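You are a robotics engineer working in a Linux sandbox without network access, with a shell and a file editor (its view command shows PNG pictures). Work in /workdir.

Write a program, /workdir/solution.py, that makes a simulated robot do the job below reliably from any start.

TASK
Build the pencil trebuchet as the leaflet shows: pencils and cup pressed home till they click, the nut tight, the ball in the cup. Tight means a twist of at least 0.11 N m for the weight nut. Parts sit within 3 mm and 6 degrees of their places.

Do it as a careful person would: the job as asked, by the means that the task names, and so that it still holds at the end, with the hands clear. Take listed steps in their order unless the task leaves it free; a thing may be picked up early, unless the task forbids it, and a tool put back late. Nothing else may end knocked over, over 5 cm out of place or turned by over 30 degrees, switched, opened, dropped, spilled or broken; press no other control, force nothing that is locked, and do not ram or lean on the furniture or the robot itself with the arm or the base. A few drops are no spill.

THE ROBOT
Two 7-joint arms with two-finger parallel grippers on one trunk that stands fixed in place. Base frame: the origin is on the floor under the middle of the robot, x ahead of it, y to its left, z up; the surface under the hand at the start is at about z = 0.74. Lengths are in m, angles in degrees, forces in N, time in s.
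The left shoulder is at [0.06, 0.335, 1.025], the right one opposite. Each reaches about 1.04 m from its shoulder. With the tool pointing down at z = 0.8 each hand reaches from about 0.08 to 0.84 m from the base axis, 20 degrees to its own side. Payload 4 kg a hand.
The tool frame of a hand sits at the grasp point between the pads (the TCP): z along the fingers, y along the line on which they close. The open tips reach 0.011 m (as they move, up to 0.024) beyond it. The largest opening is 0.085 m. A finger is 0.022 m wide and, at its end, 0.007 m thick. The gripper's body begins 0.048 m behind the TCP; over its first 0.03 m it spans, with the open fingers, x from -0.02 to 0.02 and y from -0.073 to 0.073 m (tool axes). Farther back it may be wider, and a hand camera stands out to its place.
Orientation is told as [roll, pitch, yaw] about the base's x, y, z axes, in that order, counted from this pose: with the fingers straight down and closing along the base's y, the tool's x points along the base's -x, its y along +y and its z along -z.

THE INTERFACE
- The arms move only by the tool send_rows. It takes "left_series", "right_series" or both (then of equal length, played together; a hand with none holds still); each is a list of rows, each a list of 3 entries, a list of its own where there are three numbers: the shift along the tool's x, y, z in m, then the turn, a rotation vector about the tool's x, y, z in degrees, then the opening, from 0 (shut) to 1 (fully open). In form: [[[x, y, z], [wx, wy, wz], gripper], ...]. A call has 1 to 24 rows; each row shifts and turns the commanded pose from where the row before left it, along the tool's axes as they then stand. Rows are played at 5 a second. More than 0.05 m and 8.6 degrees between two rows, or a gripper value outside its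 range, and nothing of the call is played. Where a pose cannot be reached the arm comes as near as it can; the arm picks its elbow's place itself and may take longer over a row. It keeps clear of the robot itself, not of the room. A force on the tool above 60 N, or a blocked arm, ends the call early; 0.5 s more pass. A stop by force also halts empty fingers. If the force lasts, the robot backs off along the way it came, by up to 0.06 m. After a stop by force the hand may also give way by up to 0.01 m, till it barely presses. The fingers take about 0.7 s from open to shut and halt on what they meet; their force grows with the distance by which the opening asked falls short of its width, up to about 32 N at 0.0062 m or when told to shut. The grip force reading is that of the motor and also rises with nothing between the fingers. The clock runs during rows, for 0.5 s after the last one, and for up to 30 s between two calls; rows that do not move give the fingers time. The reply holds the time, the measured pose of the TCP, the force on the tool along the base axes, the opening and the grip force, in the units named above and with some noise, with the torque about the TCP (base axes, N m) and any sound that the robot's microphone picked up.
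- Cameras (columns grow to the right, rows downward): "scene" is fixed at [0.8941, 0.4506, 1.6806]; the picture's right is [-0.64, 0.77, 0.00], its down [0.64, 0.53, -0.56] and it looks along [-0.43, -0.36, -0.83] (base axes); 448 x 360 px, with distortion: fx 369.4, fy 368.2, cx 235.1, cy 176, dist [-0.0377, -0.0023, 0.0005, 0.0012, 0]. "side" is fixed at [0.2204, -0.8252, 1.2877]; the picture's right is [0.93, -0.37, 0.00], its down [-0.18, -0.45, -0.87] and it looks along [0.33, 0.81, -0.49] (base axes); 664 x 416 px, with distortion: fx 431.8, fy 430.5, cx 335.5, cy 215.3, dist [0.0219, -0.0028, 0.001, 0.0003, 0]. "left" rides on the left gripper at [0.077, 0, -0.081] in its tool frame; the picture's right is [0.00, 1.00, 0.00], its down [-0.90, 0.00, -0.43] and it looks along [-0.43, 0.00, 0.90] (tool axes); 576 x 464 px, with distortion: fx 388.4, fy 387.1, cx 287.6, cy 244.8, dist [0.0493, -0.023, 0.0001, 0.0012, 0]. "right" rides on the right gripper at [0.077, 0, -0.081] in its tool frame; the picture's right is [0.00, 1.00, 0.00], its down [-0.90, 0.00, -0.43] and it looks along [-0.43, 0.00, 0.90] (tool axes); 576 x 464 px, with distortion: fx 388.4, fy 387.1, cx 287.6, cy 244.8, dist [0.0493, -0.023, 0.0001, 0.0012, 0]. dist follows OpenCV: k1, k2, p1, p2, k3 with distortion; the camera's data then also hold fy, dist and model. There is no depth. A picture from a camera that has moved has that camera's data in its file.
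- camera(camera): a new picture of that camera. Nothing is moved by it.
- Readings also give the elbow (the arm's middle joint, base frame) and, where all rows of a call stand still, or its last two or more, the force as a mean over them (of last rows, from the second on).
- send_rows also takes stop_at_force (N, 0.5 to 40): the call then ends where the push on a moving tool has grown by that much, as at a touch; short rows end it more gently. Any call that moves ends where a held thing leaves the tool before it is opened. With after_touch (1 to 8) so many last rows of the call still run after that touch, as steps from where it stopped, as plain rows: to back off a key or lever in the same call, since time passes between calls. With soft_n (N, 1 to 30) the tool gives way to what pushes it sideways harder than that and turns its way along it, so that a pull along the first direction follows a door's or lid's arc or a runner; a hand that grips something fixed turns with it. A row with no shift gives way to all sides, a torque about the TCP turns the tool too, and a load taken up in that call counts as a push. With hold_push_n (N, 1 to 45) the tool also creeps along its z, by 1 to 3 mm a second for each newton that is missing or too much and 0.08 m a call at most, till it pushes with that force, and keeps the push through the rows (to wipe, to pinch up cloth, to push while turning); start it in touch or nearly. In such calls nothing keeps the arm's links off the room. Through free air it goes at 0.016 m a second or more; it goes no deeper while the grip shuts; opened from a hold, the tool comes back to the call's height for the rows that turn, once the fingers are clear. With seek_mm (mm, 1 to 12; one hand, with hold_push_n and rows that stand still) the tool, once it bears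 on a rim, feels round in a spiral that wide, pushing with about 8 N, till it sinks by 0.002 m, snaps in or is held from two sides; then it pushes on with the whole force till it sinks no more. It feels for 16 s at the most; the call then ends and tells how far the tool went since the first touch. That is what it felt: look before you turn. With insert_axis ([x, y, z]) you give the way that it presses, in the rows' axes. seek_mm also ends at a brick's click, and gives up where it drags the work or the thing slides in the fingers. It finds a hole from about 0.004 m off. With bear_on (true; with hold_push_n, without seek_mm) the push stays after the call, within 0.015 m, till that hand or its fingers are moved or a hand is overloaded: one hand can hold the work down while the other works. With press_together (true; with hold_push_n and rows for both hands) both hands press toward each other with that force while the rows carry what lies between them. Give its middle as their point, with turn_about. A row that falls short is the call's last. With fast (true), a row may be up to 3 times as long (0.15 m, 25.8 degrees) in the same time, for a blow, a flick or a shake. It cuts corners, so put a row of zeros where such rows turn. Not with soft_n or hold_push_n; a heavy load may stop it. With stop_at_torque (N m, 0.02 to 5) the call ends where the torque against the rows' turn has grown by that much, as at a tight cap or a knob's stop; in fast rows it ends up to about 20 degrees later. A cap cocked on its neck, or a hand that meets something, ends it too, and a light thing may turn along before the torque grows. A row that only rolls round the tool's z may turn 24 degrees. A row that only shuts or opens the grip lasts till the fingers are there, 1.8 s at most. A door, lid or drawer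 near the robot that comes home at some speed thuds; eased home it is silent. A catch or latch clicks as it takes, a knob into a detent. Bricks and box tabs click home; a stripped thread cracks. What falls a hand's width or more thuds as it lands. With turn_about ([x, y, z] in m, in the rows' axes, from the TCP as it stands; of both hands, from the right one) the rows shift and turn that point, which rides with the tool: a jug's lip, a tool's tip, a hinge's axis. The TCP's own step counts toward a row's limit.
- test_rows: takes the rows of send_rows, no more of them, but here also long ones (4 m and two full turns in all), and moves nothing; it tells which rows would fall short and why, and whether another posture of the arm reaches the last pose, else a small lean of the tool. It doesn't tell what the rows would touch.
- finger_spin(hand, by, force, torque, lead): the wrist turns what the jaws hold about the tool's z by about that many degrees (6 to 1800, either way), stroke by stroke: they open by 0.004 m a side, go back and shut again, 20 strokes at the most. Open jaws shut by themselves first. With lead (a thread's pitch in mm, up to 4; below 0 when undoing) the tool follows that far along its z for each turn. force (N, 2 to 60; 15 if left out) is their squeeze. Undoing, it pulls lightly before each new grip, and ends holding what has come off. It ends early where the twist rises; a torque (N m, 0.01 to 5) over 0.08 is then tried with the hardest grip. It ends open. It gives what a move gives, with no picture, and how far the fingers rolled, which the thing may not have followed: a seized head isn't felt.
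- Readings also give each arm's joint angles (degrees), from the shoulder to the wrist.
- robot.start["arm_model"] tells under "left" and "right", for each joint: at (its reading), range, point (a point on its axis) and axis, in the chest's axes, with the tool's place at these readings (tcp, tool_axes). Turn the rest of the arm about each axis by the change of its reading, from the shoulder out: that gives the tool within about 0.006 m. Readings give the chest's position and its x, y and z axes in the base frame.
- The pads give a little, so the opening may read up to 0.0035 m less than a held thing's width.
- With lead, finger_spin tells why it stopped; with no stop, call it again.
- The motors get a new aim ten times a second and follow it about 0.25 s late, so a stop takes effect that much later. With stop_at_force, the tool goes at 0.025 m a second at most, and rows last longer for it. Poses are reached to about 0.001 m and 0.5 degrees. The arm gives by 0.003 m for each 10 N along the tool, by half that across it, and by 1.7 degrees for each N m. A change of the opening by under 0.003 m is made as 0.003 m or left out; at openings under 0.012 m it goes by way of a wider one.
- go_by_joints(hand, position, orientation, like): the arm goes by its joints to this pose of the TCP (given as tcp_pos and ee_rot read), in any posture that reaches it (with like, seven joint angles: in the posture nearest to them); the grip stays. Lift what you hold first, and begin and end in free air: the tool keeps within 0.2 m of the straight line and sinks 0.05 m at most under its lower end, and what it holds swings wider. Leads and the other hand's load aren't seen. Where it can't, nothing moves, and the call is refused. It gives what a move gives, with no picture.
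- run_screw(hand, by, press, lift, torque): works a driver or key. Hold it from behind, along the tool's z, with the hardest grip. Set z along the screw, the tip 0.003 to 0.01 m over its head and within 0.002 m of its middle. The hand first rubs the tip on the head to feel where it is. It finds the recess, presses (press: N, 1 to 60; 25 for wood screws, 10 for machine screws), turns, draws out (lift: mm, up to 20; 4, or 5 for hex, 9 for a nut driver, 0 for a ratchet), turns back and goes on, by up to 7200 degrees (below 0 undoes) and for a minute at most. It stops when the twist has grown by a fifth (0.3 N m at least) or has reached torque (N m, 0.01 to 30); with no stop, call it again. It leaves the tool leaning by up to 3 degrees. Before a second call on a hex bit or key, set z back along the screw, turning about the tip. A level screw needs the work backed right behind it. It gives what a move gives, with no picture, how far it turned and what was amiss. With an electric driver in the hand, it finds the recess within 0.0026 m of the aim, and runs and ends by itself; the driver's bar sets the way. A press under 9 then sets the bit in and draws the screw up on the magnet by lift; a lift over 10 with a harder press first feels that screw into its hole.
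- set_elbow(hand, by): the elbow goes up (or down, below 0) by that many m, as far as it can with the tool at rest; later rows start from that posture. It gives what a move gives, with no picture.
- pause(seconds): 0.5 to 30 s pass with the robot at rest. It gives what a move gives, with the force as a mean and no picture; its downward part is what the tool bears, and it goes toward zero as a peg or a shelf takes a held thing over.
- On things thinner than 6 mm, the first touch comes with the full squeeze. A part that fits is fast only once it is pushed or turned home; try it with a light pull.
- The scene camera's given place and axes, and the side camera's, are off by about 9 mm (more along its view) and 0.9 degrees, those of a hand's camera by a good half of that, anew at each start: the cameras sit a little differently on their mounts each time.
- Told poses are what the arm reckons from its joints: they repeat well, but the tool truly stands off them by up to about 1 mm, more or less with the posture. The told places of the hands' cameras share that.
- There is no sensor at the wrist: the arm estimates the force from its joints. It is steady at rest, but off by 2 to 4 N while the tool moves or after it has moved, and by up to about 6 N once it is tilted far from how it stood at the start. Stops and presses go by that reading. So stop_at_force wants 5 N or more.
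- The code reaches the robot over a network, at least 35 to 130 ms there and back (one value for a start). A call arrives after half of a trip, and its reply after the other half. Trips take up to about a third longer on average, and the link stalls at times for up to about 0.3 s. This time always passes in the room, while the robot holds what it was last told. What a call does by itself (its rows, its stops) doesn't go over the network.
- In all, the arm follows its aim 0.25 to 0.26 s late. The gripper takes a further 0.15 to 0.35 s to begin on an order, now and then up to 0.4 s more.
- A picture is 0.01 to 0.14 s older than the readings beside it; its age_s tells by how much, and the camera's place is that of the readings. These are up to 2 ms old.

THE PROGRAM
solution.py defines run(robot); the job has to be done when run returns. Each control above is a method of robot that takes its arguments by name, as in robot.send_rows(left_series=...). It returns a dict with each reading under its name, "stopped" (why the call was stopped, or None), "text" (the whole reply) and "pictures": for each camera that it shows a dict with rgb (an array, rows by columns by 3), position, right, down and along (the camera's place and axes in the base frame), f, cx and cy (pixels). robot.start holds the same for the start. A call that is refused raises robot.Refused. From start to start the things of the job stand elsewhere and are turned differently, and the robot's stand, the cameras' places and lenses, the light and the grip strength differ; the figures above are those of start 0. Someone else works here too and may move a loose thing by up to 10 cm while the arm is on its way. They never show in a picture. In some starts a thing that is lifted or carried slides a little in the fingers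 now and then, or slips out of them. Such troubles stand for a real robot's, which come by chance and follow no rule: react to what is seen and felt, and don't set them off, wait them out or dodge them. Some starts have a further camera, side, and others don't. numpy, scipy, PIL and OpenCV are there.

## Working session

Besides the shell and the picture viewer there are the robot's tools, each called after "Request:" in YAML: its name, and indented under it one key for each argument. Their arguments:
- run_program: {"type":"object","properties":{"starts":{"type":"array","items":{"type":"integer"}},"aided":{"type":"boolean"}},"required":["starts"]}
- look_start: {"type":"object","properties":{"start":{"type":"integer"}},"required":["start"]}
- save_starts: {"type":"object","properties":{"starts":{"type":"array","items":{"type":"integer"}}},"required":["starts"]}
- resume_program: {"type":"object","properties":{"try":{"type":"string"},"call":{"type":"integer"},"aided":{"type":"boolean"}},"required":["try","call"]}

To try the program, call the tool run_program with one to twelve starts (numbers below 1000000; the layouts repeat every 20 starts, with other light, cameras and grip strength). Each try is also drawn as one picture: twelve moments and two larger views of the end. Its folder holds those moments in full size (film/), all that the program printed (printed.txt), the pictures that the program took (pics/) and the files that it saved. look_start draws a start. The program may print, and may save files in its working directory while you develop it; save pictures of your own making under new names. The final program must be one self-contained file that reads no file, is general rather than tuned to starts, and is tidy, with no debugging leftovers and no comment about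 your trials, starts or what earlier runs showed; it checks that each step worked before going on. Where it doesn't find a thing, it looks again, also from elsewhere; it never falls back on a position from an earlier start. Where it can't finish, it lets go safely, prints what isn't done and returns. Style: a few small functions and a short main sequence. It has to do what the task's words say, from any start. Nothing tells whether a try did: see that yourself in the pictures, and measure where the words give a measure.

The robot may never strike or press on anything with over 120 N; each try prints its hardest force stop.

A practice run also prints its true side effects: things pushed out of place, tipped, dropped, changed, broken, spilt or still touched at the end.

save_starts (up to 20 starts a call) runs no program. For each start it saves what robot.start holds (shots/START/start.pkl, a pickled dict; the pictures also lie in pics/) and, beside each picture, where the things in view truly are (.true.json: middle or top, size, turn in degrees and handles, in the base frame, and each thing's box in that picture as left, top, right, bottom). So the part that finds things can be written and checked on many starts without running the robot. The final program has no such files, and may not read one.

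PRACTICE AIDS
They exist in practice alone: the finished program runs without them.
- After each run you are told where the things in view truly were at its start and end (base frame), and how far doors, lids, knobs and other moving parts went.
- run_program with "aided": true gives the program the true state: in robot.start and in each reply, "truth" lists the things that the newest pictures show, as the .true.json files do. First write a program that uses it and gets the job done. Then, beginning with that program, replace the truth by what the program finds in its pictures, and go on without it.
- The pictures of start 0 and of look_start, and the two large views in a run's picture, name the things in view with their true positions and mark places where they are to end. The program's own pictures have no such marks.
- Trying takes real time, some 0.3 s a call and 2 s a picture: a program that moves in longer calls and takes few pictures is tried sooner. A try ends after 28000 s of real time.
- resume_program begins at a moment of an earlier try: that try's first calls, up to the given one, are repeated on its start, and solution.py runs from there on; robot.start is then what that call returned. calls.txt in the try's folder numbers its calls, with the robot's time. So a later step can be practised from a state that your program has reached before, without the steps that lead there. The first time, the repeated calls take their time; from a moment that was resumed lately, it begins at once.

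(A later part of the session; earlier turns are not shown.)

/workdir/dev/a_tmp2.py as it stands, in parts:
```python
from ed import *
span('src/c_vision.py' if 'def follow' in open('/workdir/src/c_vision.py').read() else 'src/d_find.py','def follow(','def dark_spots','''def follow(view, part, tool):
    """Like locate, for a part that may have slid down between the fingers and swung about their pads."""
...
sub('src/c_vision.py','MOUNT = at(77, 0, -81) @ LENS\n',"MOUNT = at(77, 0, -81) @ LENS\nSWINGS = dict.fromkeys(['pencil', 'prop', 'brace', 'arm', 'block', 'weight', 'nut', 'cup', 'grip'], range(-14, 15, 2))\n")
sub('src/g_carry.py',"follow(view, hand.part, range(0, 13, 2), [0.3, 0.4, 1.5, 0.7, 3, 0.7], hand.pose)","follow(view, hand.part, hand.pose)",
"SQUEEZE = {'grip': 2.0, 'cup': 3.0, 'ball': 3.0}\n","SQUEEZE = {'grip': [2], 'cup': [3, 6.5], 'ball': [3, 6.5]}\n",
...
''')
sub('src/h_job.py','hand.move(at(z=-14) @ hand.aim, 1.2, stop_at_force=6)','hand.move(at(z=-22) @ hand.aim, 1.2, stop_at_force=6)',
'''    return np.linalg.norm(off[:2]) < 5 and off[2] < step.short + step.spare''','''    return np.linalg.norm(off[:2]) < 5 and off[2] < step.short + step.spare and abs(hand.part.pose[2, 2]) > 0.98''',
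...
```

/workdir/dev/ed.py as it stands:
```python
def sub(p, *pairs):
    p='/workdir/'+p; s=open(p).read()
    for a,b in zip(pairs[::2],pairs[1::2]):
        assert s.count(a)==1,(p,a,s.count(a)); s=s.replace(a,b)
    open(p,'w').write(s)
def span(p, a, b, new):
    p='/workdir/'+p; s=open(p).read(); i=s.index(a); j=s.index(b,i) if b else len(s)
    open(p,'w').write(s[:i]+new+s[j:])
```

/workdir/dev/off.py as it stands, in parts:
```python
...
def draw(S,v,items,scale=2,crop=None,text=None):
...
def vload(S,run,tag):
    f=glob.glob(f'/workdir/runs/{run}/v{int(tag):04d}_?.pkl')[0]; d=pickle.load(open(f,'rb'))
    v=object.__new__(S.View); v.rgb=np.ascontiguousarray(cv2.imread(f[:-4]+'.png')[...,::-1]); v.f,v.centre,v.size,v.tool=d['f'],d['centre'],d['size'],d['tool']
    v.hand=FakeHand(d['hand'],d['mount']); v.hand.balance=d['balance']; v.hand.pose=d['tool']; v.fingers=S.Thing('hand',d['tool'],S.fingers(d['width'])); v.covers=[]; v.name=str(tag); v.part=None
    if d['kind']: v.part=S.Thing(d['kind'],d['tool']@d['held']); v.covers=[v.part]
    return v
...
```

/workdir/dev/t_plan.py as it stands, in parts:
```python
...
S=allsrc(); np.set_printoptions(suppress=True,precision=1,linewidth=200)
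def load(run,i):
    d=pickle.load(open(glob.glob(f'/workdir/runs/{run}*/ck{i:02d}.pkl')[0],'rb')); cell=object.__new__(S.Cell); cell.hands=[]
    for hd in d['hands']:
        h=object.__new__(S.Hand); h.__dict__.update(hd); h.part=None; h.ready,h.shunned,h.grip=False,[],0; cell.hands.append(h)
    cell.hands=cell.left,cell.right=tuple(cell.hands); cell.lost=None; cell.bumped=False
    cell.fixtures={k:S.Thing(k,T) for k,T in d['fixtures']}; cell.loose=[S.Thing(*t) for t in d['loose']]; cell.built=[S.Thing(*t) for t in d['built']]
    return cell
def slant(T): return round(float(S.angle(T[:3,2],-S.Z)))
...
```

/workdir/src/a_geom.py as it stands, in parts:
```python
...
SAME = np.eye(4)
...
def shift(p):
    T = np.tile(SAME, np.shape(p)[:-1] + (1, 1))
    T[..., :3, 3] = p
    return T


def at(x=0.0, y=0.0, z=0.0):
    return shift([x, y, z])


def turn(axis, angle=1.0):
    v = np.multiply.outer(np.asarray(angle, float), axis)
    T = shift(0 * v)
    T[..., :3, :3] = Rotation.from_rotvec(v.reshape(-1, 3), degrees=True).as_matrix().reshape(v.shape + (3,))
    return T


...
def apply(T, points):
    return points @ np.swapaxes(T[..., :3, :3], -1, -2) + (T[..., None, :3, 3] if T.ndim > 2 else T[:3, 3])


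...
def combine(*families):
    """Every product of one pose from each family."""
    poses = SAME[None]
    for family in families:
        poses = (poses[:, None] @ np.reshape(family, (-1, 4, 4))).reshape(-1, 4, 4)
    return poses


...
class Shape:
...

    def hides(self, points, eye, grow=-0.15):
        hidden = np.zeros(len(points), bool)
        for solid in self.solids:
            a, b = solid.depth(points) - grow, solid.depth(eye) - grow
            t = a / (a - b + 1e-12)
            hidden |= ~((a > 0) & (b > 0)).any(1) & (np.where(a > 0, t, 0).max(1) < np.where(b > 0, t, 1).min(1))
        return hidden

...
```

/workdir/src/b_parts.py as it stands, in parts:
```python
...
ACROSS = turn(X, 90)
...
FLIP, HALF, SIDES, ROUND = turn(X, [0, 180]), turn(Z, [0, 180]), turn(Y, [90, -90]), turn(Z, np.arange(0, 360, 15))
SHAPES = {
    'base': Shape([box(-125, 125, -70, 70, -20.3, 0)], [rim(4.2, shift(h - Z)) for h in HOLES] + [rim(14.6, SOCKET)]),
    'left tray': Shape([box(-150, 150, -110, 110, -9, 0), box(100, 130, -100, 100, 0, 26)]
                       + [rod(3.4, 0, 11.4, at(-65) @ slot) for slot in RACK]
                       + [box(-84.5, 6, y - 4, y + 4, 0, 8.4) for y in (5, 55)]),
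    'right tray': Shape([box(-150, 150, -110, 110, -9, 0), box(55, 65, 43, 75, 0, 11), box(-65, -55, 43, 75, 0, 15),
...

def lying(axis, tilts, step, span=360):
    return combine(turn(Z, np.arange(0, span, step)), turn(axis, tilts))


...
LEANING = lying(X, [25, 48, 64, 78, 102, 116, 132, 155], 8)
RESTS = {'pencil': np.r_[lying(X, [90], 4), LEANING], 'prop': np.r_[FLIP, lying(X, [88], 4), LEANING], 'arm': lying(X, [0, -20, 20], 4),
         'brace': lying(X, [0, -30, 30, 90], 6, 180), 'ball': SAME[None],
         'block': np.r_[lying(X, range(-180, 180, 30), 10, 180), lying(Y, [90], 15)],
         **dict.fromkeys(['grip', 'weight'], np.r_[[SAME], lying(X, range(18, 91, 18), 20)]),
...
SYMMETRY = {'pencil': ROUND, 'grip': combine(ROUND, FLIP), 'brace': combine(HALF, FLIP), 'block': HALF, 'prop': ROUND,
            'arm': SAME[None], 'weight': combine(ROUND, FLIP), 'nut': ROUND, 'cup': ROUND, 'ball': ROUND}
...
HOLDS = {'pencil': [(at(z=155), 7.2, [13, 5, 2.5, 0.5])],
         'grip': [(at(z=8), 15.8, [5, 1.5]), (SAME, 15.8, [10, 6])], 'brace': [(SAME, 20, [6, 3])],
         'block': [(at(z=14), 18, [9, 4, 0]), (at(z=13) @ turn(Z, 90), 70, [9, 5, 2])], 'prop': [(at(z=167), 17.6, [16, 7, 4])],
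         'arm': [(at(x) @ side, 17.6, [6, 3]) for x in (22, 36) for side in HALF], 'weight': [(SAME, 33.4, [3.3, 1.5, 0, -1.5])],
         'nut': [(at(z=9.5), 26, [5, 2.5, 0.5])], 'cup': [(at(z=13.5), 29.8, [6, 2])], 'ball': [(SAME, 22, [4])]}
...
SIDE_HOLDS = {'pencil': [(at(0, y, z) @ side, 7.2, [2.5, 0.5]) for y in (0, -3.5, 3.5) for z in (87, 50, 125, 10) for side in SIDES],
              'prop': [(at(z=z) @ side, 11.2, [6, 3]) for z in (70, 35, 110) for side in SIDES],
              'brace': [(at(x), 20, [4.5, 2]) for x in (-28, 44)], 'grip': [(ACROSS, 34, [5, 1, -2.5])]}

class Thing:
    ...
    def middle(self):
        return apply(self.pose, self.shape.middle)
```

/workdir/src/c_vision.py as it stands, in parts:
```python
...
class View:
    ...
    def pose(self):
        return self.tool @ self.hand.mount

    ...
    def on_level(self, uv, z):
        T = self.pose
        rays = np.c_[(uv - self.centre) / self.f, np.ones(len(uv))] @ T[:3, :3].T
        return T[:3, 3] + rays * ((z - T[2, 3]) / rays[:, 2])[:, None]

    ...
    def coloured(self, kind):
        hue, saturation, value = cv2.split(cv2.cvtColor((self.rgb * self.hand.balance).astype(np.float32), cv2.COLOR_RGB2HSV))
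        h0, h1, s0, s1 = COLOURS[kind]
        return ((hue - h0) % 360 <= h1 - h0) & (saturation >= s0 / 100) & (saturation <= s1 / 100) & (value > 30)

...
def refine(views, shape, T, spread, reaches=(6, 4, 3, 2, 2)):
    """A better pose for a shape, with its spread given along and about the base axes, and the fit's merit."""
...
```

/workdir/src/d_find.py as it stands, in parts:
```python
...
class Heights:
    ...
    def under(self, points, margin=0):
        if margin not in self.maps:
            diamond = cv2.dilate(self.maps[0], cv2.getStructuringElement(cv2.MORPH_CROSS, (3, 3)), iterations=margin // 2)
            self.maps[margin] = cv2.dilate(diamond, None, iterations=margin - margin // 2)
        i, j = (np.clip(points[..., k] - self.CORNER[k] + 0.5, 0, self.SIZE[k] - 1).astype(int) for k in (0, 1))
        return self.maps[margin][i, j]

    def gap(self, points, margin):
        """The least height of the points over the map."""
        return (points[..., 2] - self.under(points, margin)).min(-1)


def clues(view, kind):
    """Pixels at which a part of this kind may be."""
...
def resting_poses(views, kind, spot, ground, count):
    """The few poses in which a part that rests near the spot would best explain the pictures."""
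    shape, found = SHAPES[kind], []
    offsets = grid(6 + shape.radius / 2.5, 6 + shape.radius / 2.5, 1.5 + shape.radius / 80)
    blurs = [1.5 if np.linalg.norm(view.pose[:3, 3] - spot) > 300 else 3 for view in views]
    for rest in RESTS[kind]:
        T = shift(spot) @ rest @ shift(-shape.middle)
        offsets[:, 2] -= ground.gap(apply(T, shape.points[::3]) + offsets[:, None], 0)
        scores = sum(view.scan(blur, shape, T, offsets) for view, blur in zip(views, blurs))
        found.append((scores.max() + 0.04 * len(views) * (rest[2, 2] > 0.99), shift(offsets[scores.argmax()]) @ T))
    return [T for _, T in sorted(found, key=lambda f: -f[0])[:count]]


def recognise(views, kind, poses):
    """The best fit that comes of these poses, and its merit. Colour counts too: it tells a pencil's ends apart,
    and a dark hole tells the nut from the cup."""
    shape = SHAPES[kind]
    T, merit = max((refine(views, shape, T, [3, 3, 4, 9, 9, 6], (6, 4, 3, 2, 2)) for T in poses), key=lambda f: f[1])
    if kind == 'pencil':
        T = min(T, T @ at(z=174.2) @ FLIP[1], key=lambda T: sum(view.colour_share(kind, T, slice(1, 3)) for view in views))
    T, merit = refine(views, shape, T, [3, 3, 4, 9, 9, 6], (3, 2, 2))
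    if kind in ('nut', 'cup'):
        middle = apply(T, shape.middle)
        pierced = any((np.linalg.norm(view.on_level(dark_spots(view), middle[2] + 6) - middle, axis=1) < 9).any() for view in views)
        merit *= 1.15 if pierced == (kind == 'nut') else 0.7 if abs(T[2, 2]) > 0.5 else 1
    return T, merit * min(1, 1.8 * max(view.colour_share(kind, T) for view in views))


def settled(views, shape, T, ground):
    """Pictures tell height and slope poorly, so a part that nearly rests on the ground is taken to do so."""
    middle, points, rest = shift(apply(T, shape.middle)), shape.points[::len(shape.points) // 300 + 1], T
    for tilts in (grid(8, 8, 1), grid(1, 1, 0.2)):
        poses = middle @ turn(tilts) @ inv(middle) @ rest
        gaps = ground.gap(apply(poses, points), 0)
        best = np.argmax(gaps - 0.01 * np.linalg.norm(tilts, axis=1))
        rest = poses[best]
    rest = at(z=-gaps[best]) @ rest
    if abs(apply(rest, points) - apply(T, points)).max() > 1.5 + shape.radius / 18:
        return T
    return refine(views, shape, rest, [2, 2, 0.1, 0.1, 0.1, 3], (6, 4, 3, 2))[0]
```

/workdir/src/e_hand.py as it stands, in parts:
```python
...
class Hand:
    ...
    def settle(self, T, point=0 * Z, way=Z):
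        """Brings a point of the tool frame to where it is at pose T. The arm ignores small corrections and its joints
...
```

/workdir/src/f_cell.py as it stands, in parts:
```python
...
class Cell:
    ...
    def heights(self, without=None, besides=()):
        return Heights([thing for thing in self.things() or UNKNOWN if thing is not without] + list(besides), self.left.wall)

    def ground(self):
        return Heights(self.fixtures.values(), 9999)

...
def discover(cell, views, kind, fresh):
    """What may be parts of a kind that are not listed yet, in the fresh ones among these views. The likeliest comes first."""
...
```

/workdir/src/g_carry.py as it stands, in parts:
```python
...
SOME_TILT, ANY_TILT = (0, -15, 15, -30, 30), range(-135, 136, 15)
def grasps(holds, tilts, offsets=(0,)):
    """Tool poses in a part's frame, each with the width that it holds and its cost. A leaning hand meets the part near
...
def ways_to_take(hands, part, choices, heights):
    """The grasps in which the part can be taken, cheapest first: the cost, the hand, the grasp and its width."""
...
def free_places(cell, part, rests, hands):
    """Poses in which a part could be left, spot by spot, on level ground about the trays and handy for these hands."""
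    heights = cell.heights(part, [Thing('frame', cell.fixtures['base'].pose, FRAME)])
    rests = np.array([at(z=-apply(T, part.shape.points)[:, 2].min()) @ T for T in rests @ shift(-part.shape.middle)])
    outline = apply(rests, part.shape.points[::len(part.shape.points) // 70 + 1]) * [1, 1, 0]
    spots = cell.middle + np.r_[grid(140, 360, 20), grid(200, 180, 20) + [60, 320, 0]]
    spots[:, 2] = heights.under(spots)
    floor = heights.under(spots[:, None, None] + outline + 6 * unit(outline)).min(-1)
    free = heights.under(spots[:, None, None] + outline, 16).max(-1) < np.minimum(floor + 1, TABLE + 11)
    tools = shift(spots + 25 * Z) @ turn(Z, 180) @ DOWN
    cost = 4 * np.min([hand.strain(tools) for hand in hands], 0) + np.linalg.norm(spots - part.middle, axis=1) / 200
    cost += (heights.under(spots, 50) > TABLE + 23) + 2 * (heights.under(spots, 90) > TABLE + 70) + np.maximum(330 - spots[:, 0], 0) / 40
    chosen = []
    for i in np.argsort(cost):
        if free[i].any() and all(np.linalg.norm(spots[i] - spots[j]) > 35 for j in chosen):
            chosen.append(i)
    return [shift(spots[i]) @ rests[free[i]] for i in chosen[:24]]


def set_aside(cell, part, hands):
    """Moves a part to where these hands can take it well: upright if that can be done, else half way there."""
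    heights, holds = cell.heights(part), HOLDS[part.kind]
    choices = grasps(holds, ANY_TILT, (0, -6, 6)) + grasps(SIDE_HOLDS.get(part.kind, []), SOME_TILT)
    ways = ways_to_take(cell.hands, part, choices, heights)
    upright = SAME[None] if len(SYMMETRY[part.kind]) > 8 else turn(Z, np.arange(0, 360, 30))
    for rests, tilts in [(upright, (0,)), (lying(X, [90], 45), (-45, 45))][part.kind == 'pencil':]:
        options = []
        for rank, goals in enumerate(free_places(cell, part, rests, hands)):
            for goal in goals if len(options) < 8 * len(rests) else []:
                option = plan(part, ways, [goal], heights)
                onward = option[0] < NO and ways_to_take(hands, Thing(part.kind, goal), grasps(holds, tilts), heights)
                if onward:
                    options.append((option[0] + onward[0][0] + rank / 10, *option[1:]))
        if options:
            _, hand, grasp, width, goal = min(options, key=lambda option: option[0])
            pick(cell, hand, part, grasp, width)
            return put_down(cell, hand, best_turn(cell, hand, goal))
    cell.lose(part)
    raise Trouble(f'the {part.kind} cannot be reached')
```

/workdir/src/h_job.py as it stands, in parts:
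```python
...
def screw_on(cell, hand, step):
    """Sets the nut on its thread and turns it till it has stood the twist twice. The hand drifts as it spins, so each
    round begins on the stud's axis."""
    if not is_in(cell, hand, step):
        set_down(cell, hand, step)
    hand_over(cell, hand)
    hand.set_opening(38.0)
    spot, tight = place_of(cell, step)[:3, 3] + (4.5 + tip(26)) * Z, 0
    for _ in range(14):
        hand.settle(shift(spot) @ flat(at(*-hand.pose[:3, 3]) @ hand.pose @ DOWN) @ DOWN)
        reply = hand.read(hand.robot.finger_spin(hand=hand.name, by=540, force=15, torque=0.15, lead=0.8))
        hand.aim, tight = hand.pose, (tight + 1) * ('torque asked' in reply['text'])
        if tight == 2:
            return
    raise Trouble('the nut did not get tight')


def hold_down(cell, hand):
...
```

```bash
cd /workdir/dev; cat > t_arm.py <<'E'
from t_plan import *
from scipy.spatial import ConvexHull
P=S.SHAPES['arm'].points; print(len(P), S.SHAPES['arm'].radius, S.SHAPES['arm'].middle)
best=[]
for r in np.arange(120,170,1.):
    for p in np.arange(-20,20,.5):
        T=S.turn(S.Y,p)@S.turn(S.X,r); z=S.apply(T,P)[:,2]; best.append((S.apply(T,np.array([20,0,8.]))[2]-z.min(),r,p))
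print(sorted(best)[:3])
run='054_start30710'; cell=load(run,13); cell.loose=[p for p in cell.loose if p.kind!='arm']
for n in (627,631,635,643,647,653,659,665,671,675,697,713):
    v=vload(S,run,n); c=S.clues(v,'arm'); print(n,len(c), v.on_level(c,752)[:,:2].round().tolist())
ims=[]
for n in (627,631,643,647):
    v=vload(S,run,n); im=v.rgb[...,::-1].copy(); m=cv2.morphologyEx(v.coloured('arm').astype(np.uint8),cv2.MORPH_OPEN,np.ones((3,3),np.uint8)); im[m>0]=(255,0,255); ims.append(im)
cv2.imwrite('/tmp/a.png',np.vstack([np.hstack(ims[:2]),np.hstack(ims[2:])]))
E
python3 t_arm.py
```

```text
1418 127.23213110793898 [-33.8   0.   23.5]
[(np.float64(30.420992495841546), np.float64(146.0), np.float64(-9.5)), (np.float64(30.52185180569299), np.float64(145.0), np.float64(-9.0)), (np.float64(30.65900595669743), np.float64(145.0), np.float64(-9.5))]
627 1 [[574.0, 162.0]]
631 8 [[820.0, -28.0], [579.0, 149.0], [623.0, 100.0], [570.0, 99.0], [542.0, 88.0], [569.0, -134.0], [447.0, -709.0], [411.0, -767.0]]
635 5 [[578.0, 149.0], [905.0, 226.0], [595.0, 102.0], [835.0, -32.0], [576.0, -142.0]]
643 6 [[532.0, 168.0], [563.0, 127.0], [566.0, 175.0], [531.0, 73.0], [586.0, 72.0], [605.0, -86.0]]
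647 3 [[586.0, 147.0], [537.0, 52.0], [617.0, -50.0]]
653 10 [[809.0, 39.0], [592.0, -73.0], [596.0, -54.0], [561.0, -45.0], [620.0, 114.0], [621.0, 164.0], [561.0, 122.0], [579.0, 199.0], [506.0, 135.0], [479.0, 196.0]]
659 3 [[580.0, 102.0], [577.0, 150.0], [605.0, 371.0]]
665 6 [[565.0, 156.0], [558.0, 185.0], [612.0, 103.0], [586.0, 59.0], [518.0, 104.0], [570.0, -128.0]]
671 7 [[574.0, -150.0], [632.0, 106.0], [579.0, 162.0], [545.0, 107.0], [491.0, 340.0], [489.0, 353.0], [480.0, 384.0]]
675 4 [[630.0, 128.0], [580.0, 145.0], [630.0, 95.0], [579.0, 97.0]]
697 4 [[529.0, 122.0], [578.0, 72.0], [540.0, 63.0], [603.0, -52.0]]
713 7 [[815.0, 1.0], [622.0, 158.0], [597.0, 172.0], [579.0, 112.0], [563.0, 158.0], [560.0, -125.0], [588.0, -86.0]]
```

View /tmp/a.png

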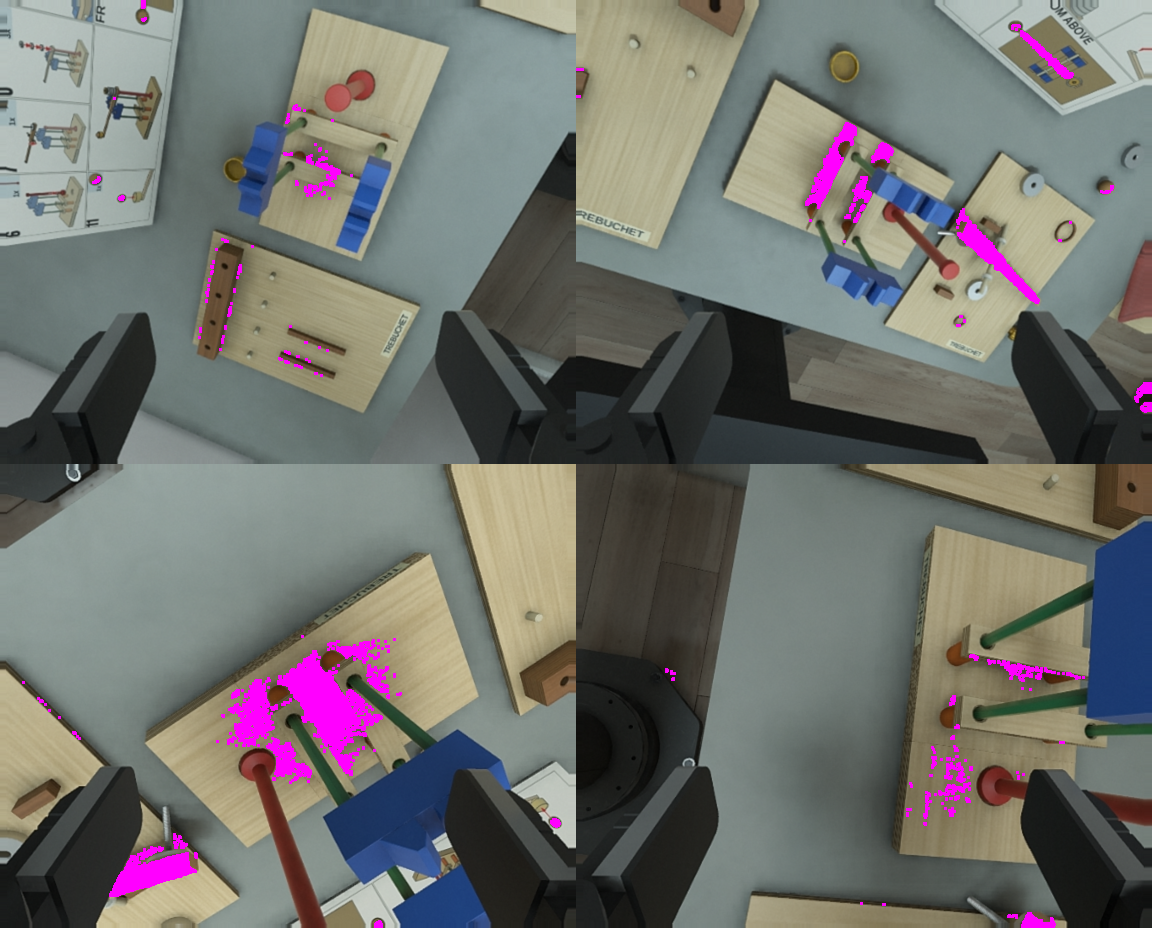

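```bash
cd /workdir/dev; cp -r ../src ../src_054; python3 - <<'E'
from ed import *
sub('src/a_geom.py', """    def hides(self, points, eye, grow=-0.15):""", """    def sample(self, count):
        return self.points[::len(self.points) // count + 1]

    def hides(self, points, eye, grow=-0.15):""")
sub('src/b_parts.py',
"""def lying(axis, tilts, step, span=360):
    return combine(turn(Z, np.arange(0, span, step)), turn(axis, tilts))
""","""def lying(axis, tilts, step, span=360, pitch=0):
    return combine(turn(Z, np.arange(0, span, step)), turn(Y, pitch), turn(axis, tilts))
""",
"""LEANING], 'arm': lying(X, [0, -20, 20], 4),
         'brace'""", """LEANING],
         'arm': np.r_[lying(X, [0, -20, 20], 4), lying(X, [-150, 150], 4, pitch=-8)],
         'brace'""",
"""              'brace': [(at(x), 20, [4.5, 2])""", """              'arm': [(at(28) @ turn(X, roll) @ side, 11.6, [8, 5]) for roll in (90, -90) for side in HALF],
              'brace': [(at(x), 20, [4.5, 2])""")
sub('src/d_find.py', "apply(T, shape.points[::3]) + offsets[:, None]", "apply(T, shape.sample(200)) + offsets[:, None]",
"shape.points[::len(shape.points) // 300 + 1]", "shape.sample(300)",
"""    T, merit = refine(views, shape, T, [3, 3, 4, 9, 9, 6], (3, 2, 2))
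""", """    T, merit = max((refine(views, shape, T @ side, [3, 3, 4, 9, 9, 6], (3, 2, 2)) for side in FLIP[:1 + (kind == 'arm')]), key=lambda f: f[1])
""")
sub('src/g_carry.py', "part.shape.points[::len(part.shape.points) // 70 + 1]", "part.shape.sample(70)",
"""    for rests, tilts in [(upright, (0,)), (lying(X, [90], 45), (-45, 45))][part.kind == 'pencil':]:
""", """    halfway = (lying(X, [-35, 35], 30), (0,)) if part.kind == 'arm' else (lying(X, [90], 45), (-45, 45))
    for rests, tilts in [(upright, (0,)), halfway][part.kind == 'pencil':]:
""")
sub('src/h_job.py', """    for _ in range(14):
        hand.settle(shift(spot)""", """    for _ in range(10):
        hand.settle(shift(spot)""",
"""        if tight == 2:
            return
    raise""", """        if tight == 2:
            return
        if hand.width < 20:
            break
    raise""")
E
cat > t_arm.py <<'E'
from t_plan import *
print({k:len(s.points) for k,s in S.SHAPES.items()})
run='054_start30710'; cell=load(run,13); cell.loose=[p for p in cell.loose if p.kind!='arm']
V=[vload(S,run,n) for n in (627,631,635)]
for i in range(3):
    t=time.time(); f=S.discover(cell,V[:i+1],'arm',[V[i]]); print(i,[(round(m,2),p.middle.round(),(100*p.pose[:3,2]).round()) for m,p in f],round(time.time()-t))
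V=[vload(S,run,n) for n in (717,721,726)]; g=cell.ground(); spot=np.array([570.8,-155.1,793.5]); t=time.time()
T,m=S.recognise(V,'arm',S.resting_poses(V,'arm',spot,g,8)); print(m,T,time.time()-t)
T2=S.settled(V,S.SHAPES['arm'],T,g); print(T2)
print('flipped',S.refine(V,S.SHAPES['arm'],T@S.FLIP[1],[3,3,4,9,9,6],(3,2,2))[1])
pickle.dump(T2,open('/tmp/armT.pkl','wb'))
cv2.imwrite('/tmp/a.png',np.hstack([draw(S,v,[(S.SHAPES['arm'],T2)],2,640) for v in V]))
cell.loose.append(S.Thing('arm',T2)); import t_plan; t_plan.out=[]; t=time.time()
S.set_aside(cell,cell.loose[-1],cell.hands); print(t_plan.out,time.time()-t)
E
python3 t_arm.py
```

```text
{'base': 408, 'left tray': 1062, 'right tray': 624, 'leaflet': 420, 'pencil': 936, 'eraser': 120, 'grip': 360, 'brace': 224, 'block': 244, 'prop': 1200, 'arm': 1418, 'weight': 240, 'nut': 336, 'cup': 336, 'ball': 720}
0 [(np.float64(0.04), array([623., 115., 771.]), array([ 37., -20., -91.]))] 7
1 [(np.float64(0.67), array([ 552., -145.,  752.]), array([-42.,  22., -88.])), (np.float64(0.05), array([626., 106., 792.]), array([-8., -7., 99.])), (np.float64(0.04), array([626., 105., 792.]), array([  0.,   2., 100.])), (np.float64(0.03), array([635., 143., 795.]), array([ -1.,   5., 100.])), (np.float64(0.0), array([495.,  51., 786.]), array([18.,  2., 98.]))] 43
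2 [(np.float64(0.62), array([ 551., -145.,  751.]), array([-42.,  23., -88.])), (np.float64(0.06), array([586., 134., 747.]), array([  9., -12., -99.])), (np.float64(0.0), array([642., 139., 791.]), array([ -2.,  -1., 100.]))] 30
0.7382749671180558 [[   0.2    0.9   -0.4  568.9]
 [   1.    -0.1    0.2 -117.2]
 [   0.1   -0.5   -0.9  777.6]
 [   0.     0.     0.     1. ]] 12.075945854187012
[[   0.2    0.9   -0.4  568.9]
 [   1.    -0.2    0.2 -117.3]
 [   0.1   -0.4   -0.9  778.6]
 [   0.     0.     0.     1. ]]
flipped 0.5262546052806019Traceback (most recent call last):
  File "/workdir/dev/t_arm.py", line 14, in <module>
    S.set_aside(cell,cell.loose[-1],cell.hands); print(t_plan.out,time.time()-t)
    ~~~~~~~~~~~^^^^^^^^^^^^^^^^^^^^^^^^^^^^^^^^
  File "/tmp/S_14161.py", line 1252, in set_aside
    raise Trouble(f'the {part.kind} cannot be reached')
S.Trouble: the arm cannot be reached
```

View /tmp/a.png

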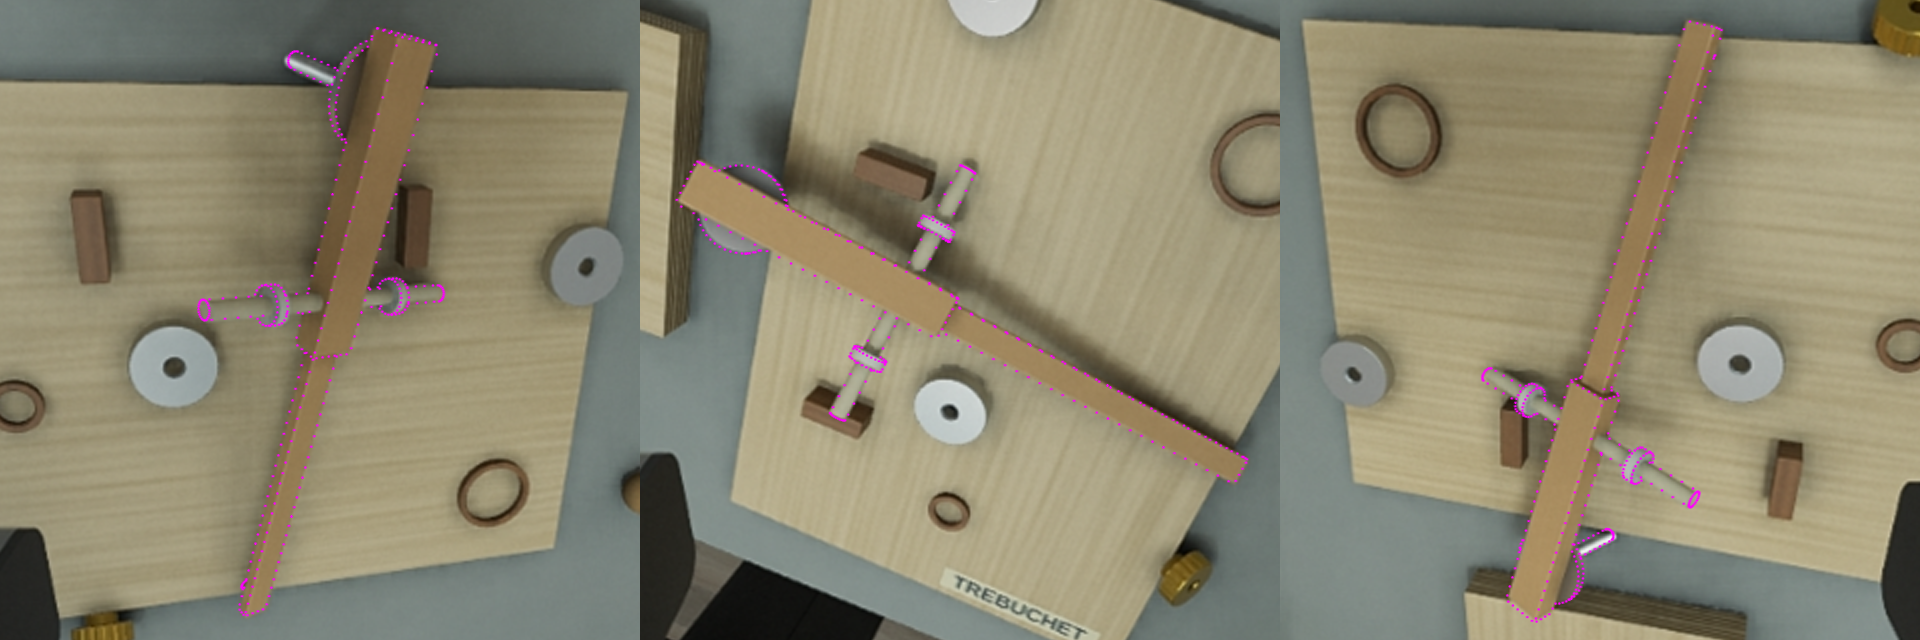

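```bash
cd /workdir/dev; python3 - <<'E'
from ed import *
sub('src/b_parts.py', "[(at(28) @ turn(X, roll) @ side, 11.6, [8, 5]) for roll in (90, -90) for side in HALF]",
 "[(side @ ACROSS @ at(z=46) @ turn(Z, by), 6.6, [10, 5]) for side in FLIP for by in (90, -90)]")
sub('src/g_carry.py', "lying(X, [-35, 35], 30)", "lying(X, [-50, 50], 30)")
E
cat > t_arm2.py <<'E'
from t_plan import *
import t_plan
run='054_start30710'; cell=load(run,13); cell.loose=[p for p in cell.loose if p.kind!='arm']
T2=pickle.load(open('/tmp/armT.pkl','rb'))
def tryit(cell,T):
    cell.loose=[p for p in cell.loose if p.kind!='arm']+[S.Thing('arm',T)]; t_plan.out=[]; t=time.time()
    try: S.set_aside(cell,cell.loose[-1],cell.hands)
    except S.Trouble as e: t_plan.out.append(str(e))
    print(T[:2,3].round(),round(float(np.degrees(np.arctan2(T[1,0],T[0,0])))),*t_plan.out,round(time.time()-t),flush=True)
tryit(cell,T2)
rng=np.random.default_rng(0)
for run in ['054_start30003','054_start30104','054_start30205','054_start30306']:
    cell=load(run,13); cell.loose=[p for p in cell.loose if p.kind!='arm']; H=cell.heights(); n=0
    seat=cell.fixtures['right tray'].pose@S.at(30,60)
    while n<5:
        T=S.shift(seat[:3,3]+np.r_[rng.uniform(-100,100),rng.uniform(-60,160),0])@S.turn(S.Z,rng.uniform(0,360))@S.turn(S.Y,-9.5)@S.turn(S.X,rng.choice([-146,146]))
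        P=S.apply(T,S.SHAPES['arm'].points); T=S.at(z=-H.gap(P,0))@T
        if H.under(P).max()>765: continue
        n+=1; tryit(cell,T)
E
python3 t_arm2.py
```

```text
[ 569. -117.] 76 l49(0.4)@[ 552. -144.] >55(0.0)[407.  22.]t50 9
[ 608. -243.] 15 the arm cannot be reached 1
[ 643. -102.] -142 the arm cannot be reached 1
[ 626. -183.] -23 the arm cannot be reached 1
[ 626. -264.] -49 the arm cannot be reached 3
[ 540. -210.] 10 the arm cannot be reached 1
[467. -60.] -112 the arm cannot be reached 8
[357. -44.] -171 the arm cannot be reached 2
[392. -96.] -40 the arm cannot be reached 4
[402. -77.] 116 the arm cannot be reached 3
[ 449. -128.] 141 the arm cannot be reached 2
[375. -66.] 30 the arm cannot be reached 1
[496. -30.] 86 the arm cannot be reached 1
[ 342. -129.] 54 the arm cannot be reached 1
[ 411. -159.] 33 the arm cannot be reached 7
[ 446. -137.] -118 r42(0.6)@[ 449. -104.] >55(0.0)[ 400. -208.]t50 6
[ 669. -123.] 38 the arm cannot be reached 1
[ 580. -109.] -137 the arm cannot be reached 5
[503. -43.] -26 l57(0.7)@[470. -41.] >40(0.5)[423.  76.]t50 2
[ 674. -200.] -49 the arm cannot be reached 3
[ 672. -170.] -10 r57(0.0)@[ 640. -178.] >40(0.7)[403. -64.]t50 2
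```

```bash
cd /workdir/dev; cat > t_arm3.py <<'E'
from t_plan import *
import t_plan
def cases():
  rng=np.random.default_rng(0)
  for run in ['054_start30003','054_start30104','054_start30205','054_start30306']:
    cell=load(run,13); cell.loose=[p for p in cell.loose if p.kind!='arm']; H=cell.heights(); n=0
    seat=cell.fixtures['right tray'].pose@S.at(30,60)
    while n<5:
        T=S.shift(seat[:3,3]+np.r_[rng.uniform(-100,100),rng.uniform(-60,160),0])@S.turn(S.Z,rng.uniform(0,360))@S.turn(S.Y,-9.5)@S.turn(S.X,rng.choice([-146,146]))
        P=S.apply(T,S.SHAPES['arm'].points); T=S.at(z=-H.gap(P,0))@T
        if H.under(P).max()>765: continue
        n+=1; cell.loose=[p for p in cell.loose if p.kind!='arm']+[S.Thing('arm',T)]; yield cell,cell.loose[-1]
if __name__=='__main__':
  for cell,part in cases():
    H=cell.heights(part); ch=S.grasps(S.SIDE_HOLDS['arm'],S.SOME_TILT)
    ways=S.ways_to_take(cell.hands,part,ch,H); fp=S.free_places(cell,part,S.lying(S.X,[-50,50],30),cell.hands)
    print(part.pose[:2,3].round(),'stud dir',part.pose[:2,2].round(1),'ways',len(ways),[t_plan.slant(part.pose@w[2]) for w in ways[:6]],'places',[len(g) for g in fp])
E
python3 t_arm3.py
```

```text
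[ 608. -243.] stud dir [-0.   0.6] ways 0 [] places [2, 1, 1, 2, 3, 1, 1, 1, 1, 7, 4, 7, 6, 6, 6, 14, 2, 7, 12, 1, 15, 1, 12, 5]
[ 643. -102.] stud dir [ 0.2 -0.5] ways 0 [] places [2, 1, 2, 1, 3, 1, 7, 1, 1, 7, 4, 1, 14, 6, 6, 6, 2, 7, 1, 15, 12, 10, 12, 1]
[ 626. -183.] stud dir [0.3 0.5] ways 0 [] places [2, 1, 1, 2, 3, 1, 1, 1, 7, 1, 4, 7, 6, 6, 14, 6, 2, 7, 12, 1, 15, 12, 1, 5]
[ 626. -264.] stud dir [0.5 0.3] ways 1 [28] places [2, 1, 1, 2, 3, 1, 1, 1, 7, 1, 4, 7, 6, 6, 14, 6, 2, 7, 1, 12, 15, 12, 1, 5]
[ 540. -210.] stud dir [ 0.2 -0.5] ways 8 [57, 42, 28, 57, 42, 28] places [2, 1, 1, 2, 1, 1, 1, 3, 1, 3, 7, 4, 6, 6, 6, 12, 2, 9, 12, 13, 17, 1, 10, 14]
[467. -60.] stud dir [-0.6  0.1] ways 0 [] places [1, 2, 5, 8, 2, 15, 12, 2, 5, 18, 1, 14, 4, 2, 6, 11, 20, 17, 12, 9, 13, 21, 15, 2]
[357. -44.] stud dir [-0.  -0.6] ways 12 [57, 42, 28, 28, 57, 42] places [1, 2, 5, 8, 2, 15, 12, 5, 2, 2, 18, 4, 6, 2, 6, 11, 14, 1, 20, 10, 10, 13, 17, 14]
[392. -96.] stud dir [0.5 0.3] ways 0 [] places [1, 2, 5, 8, 2, 15, 2, 12, 5, 6, 2, 4, 18, 6, 2, 11, 14, 10, 1, 20, 10, 13, 17, 14]
[402. -77.] stud dir [0.4 0.4] ways 12 [42, 42, 28, 28, 28, 42] places [1, 2, 5, 8, 2, 15, 12, 2, 5, 18, 2, 4, 2, 6, 14, 1, 11, 20, 6, 9, 17, 12, 13, 15]
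[ 449. -128.] stud dir [-0.5 -0.3] ways 6 [28, 28, 28, 28, 28, 28] places [1, 2, 5, 8, 2, 15, 2, 12, 18, 5, 1, 14, 4, 2, 6, 11, 20, 2, 17, 6, 21, 12, 9, 13]
[375. -66.] stud dir [ 0.4 -0.4] ways 9 [57, 42, 28, 57, 42, 28] places [1, 2, 4, 5, 4, 1, 2, 5, 2, 3, 5, 1, 7, 4, 7, 1, 11, 7, 4, 8, 6, 8, 14, 2]
[496. -30.] stud dir [0.6 0.1] ways 2 [28, 28] places [2, 4, 5, 1, 4, 5, 2, 5, 3, 7, 4, 11, 7, 14, 1, 8, 4, 8, 17, 20, 6, 14, 1, 6]
[ 342. -129.] stud dir [ 0.5 -0.2] ways 6 [57, 42, 28, 57, 42, 28] places [1, 2, 1, 4, 5, 1, 4, 2, 2, 5, 3, 7, 5, 4, 7, 1, 11, 7, 4, 8, 6, 14, 8, 2]
[ 411. -159.] stud dir [-0.2  0.5] ways 10 [42, 28, 57, 42, 28, 57] places [1, 2, 4, 1, 5, 4, 1, 5, 2, 5, 2, 3, 7, 7, 4, 11, 7, 1, 8, 4, 14, 8, 6, 17]
[ 446. -137.] stud dir [-0.6  0.1] ways 6 [57, 42, 57, 42, 42, 42] places [1, 2, 4, 5, 4, 5, 2, 5, 3, 7, 4, 1, 1, 11, 7, 2, 1, 14, 7, 8, 4, 8, 6, 17]
[ 669. -123.] stud dir [-0.2  0.5] ways 0 [] places [1, 2, 1, 6, 2, 2, 2, 1, 1, 1, 1, 4, 8, 2, 1, 2, 2, 5, 4, 2, 1, 11, 8, 8]
[ 580. -109.] stud dir [-0.5  0.3] ways 0 [] places [1, 2, 1, 6, 2, 2, 2, 1, 1, 1, 1, 1, 2, 4, 2, 8, 2, 4, 5, 1, 8, 11, 8, 2]
[503. -43.] stud dir [-0.1 -0.6] ways 16 [42, 28, 42, 57, 28, 57] places [1, 2, 1, 6, 2, 2, 1, 1, 2, 1, 1, 3, 2, 2, 1, 7, 4, 5, 1, 8, 8, 7, 8, 1]
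[ 674. -200.] stud dir [0.5 0.3] ways 0 [] places [1, 2, 1, 6, 2, 2, 2, 1, 1, 1, 1, 5, 2, 2, 1, 6, 2, 2, 4, 12, 6, 8, 1, 8]
[ 672. -170.] stud dir [ 0.  -0.6] ways 12 [57, 42, 28, 28, 57, 42] places [1, 2, 1, 6, 2, 2, 2, 1, 1, 1, 1, 4, 1, 8, 2, 2, 2, 5, 4, 1, 2, 11, 8, 8]
```

```bash
cd /workdir/dev; python3 - <<'E'
from ed import *
span('src/g_carry.py', "def set_aside(cell, part, hands):", "        options = []\n", '''def stages(kind):
    """The rests by way of which a part gets upright, the last one first, each with the grasps that lead on from it."""
    upright = SAME[None] if len(SYMMETRY[kind]) > 8 else turn(Z, np.arange(0, 360, 30)), grasps(HOLDS[kind], [0])
    if kind == 'arm':  # let go on one end of its axle, it rolls upright
        by_axle = grasps(SIDE_HOLDS[kind], [0])
        return [upright, (lying(X, [-50, 50, -62, 62], 30), by_axle), (lying(X, [-146, 146], 15, pitch=-9.5), by_axle)]
    return [upright, (lying(X, [90], 45), grasps(HOLDS[kind], [-45, 45]))][kind == 'pencil':]


def set_aside(cell, part, hands):
    """Moves a part to where these hands can take it well: upright if that can be done, else part of the way there."""
    heights, tilts = cell.heights(part), range(-60, 61, 15) if part.kind == 'arm' else SOME_TILT
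    choices = grasps(HOLDS[part.kind], ANY_TILT, (0, -6, 6)) + grasps(SIDE_HOLDS.get(part.kind, []), tilts)
    ways = ways_to_take(cell.hands, part, choices, heights)
    for rests, next_grasps in stages(part.kind):
''')
sub('src/g_carry.py', "Thing(part.kind, goal), grasps(holds, tilts), heights)", "Thing(part.kind, goal), next_grasps, heights)")
E
cat > t_arm2.py <<'E'
from t_arm3 import *
for cell,part in cases():
    t_plan.out=[]; t=time.time(); T=part.pose
    try:
        for _ in range(3):
            S.set_aside(cell,cell.loose[-1],cell.hands)
            if cell.loose[-1].pose[2,2]>0: break
    except S.Trouble as e: t_plan.out.append(str(e))
    print(T[:2,3].round(),round(float(np.degrees(np.arctan2(T[1,0],T[0,0])))),*t_plan.out,round(time.time()-t),flush=True)
E
python3 t_arm2.py
```

```text
[ 608. -243.] 15 l14(0.7)@[ 575. -238.] >14(0.0)[700. 386.]t145 l57(0.0)@[700. 386.] >28(0.0)[700. 386.]t62 26
[ 643. -102.] -142 the arm cannot be reached 3
[ 626. -183.] -23 the arm cannot be reached 5
[ 626. -264.] -49 the arm cannot be reached 18
[ 540. -210.] 10 r57(0.0)@[ 513. -228.] >28(0.1)[400. -14.]t62 7
[467. -60.] -112 the arm cannot be reached 36
[357. -44.] -171 l28(0.4)@[389. -52.] >58(0.7)[551. 512.]t62 19
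[392. -96.] -40 the arm cannot be reached 17
[402. -77.] 116 l42(0.5)@[427. -98.] >43(0.0)[651. 392.]t62 19
[ 449. -128.] 141 l28(1.0)@[ 464. -158.] >58(0.0)[651. 472.]t62 20
[375. -66.] 30 r57(0.0)@[356. -92.] >28(0.9)[ 400. -208.]t62 11
[496. -30.] 86 r28(0.2)@[508. -60.] >28(0.0)[ 440. -188.]t145 r28(0.0)@[ 440. -188.] >58(0.0)[ 400. -208.]t62 49
[ 342. -129.] 54 r57(0.0)@[ 335. -161.] >28(0.9)[ 400. -208.]t62 9
[ 411. -159.] 33 r57(0.2)@[ 378. -164.] >28(0.6)[620. 212.]t62 17
[ 446. -137.] -118 r57(0.4)@[ 449. -104.] >28(0.9)[ 400. -208.]t62 18
[ 669. -123.] 38 l14(0.0) >14(0.0)[643. 516.]t145 l57(0.0)@[643. 516.] >28(0.0)[643. 556.]t62 23
[ 580. -109.] -137 r10(0.0) >10(0.0)[403. -24.]t145 r57(0.0)@[403. -24.] >28(0.1)[403. -24.]t62 38
[503. -43.] -26 l57(0.7)@[470. -41.] >28(0.0)[423.  76.]t62 10
[ 674. -200.] -49 r10(0.0) >10(0.0)[403. -24.]t145 r57(0.3)@[403. -24.] >28(0.0)[443.  56.]t62 29
[ 672. -170.] -10 r57(0.0)@[ 640. -178.] >28(0.1)[403. -24.]t62 6
```

```bash
cd /workdir/dev; cat > t_arm4.py <<'E'
from t_arm3 import *
ims=[]
for i,(cell,part) in enumerate(cases()):
    if i not in (1,2,3,5,7): continue
    H=cell.heights(part); ch=S.grasps(S.SIDE_HOLDS['arm'],range(-60,61,15))
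    ways=S.ways_to_take(cell.hands,part,ch,H)
    print(part.pose[:2,3].round(),'ways',len(ways),[(w[1].name[0],t_plan.slant(part.pose@w[2])) for w in ways[:12]])
    for nm,ch in (('beam',S.grasps([(p@S.FLIP[1],w,b) for p,w,b in S.HOLDS['arm']],S.SOME_TILT)),):
        print('  ',nm,[(w[1].name[0],t_plan.slant(part.pose@w[2])) for w in S.ways_to_take(cell.hands,part,ch,H)[:6]])
    m=cell.heights().maps[0][100:800,200:1300]; ims.append(cv2.resize(cv2.applyColorMap(np.clip((m-740)**.5*18,0,255).astype(np.uint8),cv2.COLORMAP_JET)[::-1,::-1],None,fx=.55,fy=.55))
ims.append(0*ims[0]); cv2.imwrite('/tmp/a.png',np.vstack([np.hstack(ims[:3]),np.hstack(ims[3:])]))
E
python3 t_arm4.py
```

```text
[ 643. -102.] ways 2 [('r', 10), ('r', 10)]
   beam []
[ 626. -183.] ways 0 []
   beam [('r', 35), ('r', 35), ('r', 34), ('r', 34), ('r', 35), ('r', 35)]
[ 626. -264.] ways 24 [('r', 14), ('r', 14), ('r', 14), ('r', 14), ('r', 14), ('r', 14), ('r', 14), ('r', 10), ('r', 28), ('r', 14), ('r', 14), ('r', 14)]
   beam [('r', 34), ('r', 34), ('r', 35), ('r', 35), ('r', 35), ('r', 35)]
[467. -60.] ways 0 []
   beam [('r', 35), ('r', 35), ('r', 35), ('r', 35), ('r', 34), ('r', 34)]
[392. -96.] ways 0 []
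   beam [('l', 35), ('l', 35), ('l', 35), ('l', 35), ('l', 34), ('l', 34)]
```

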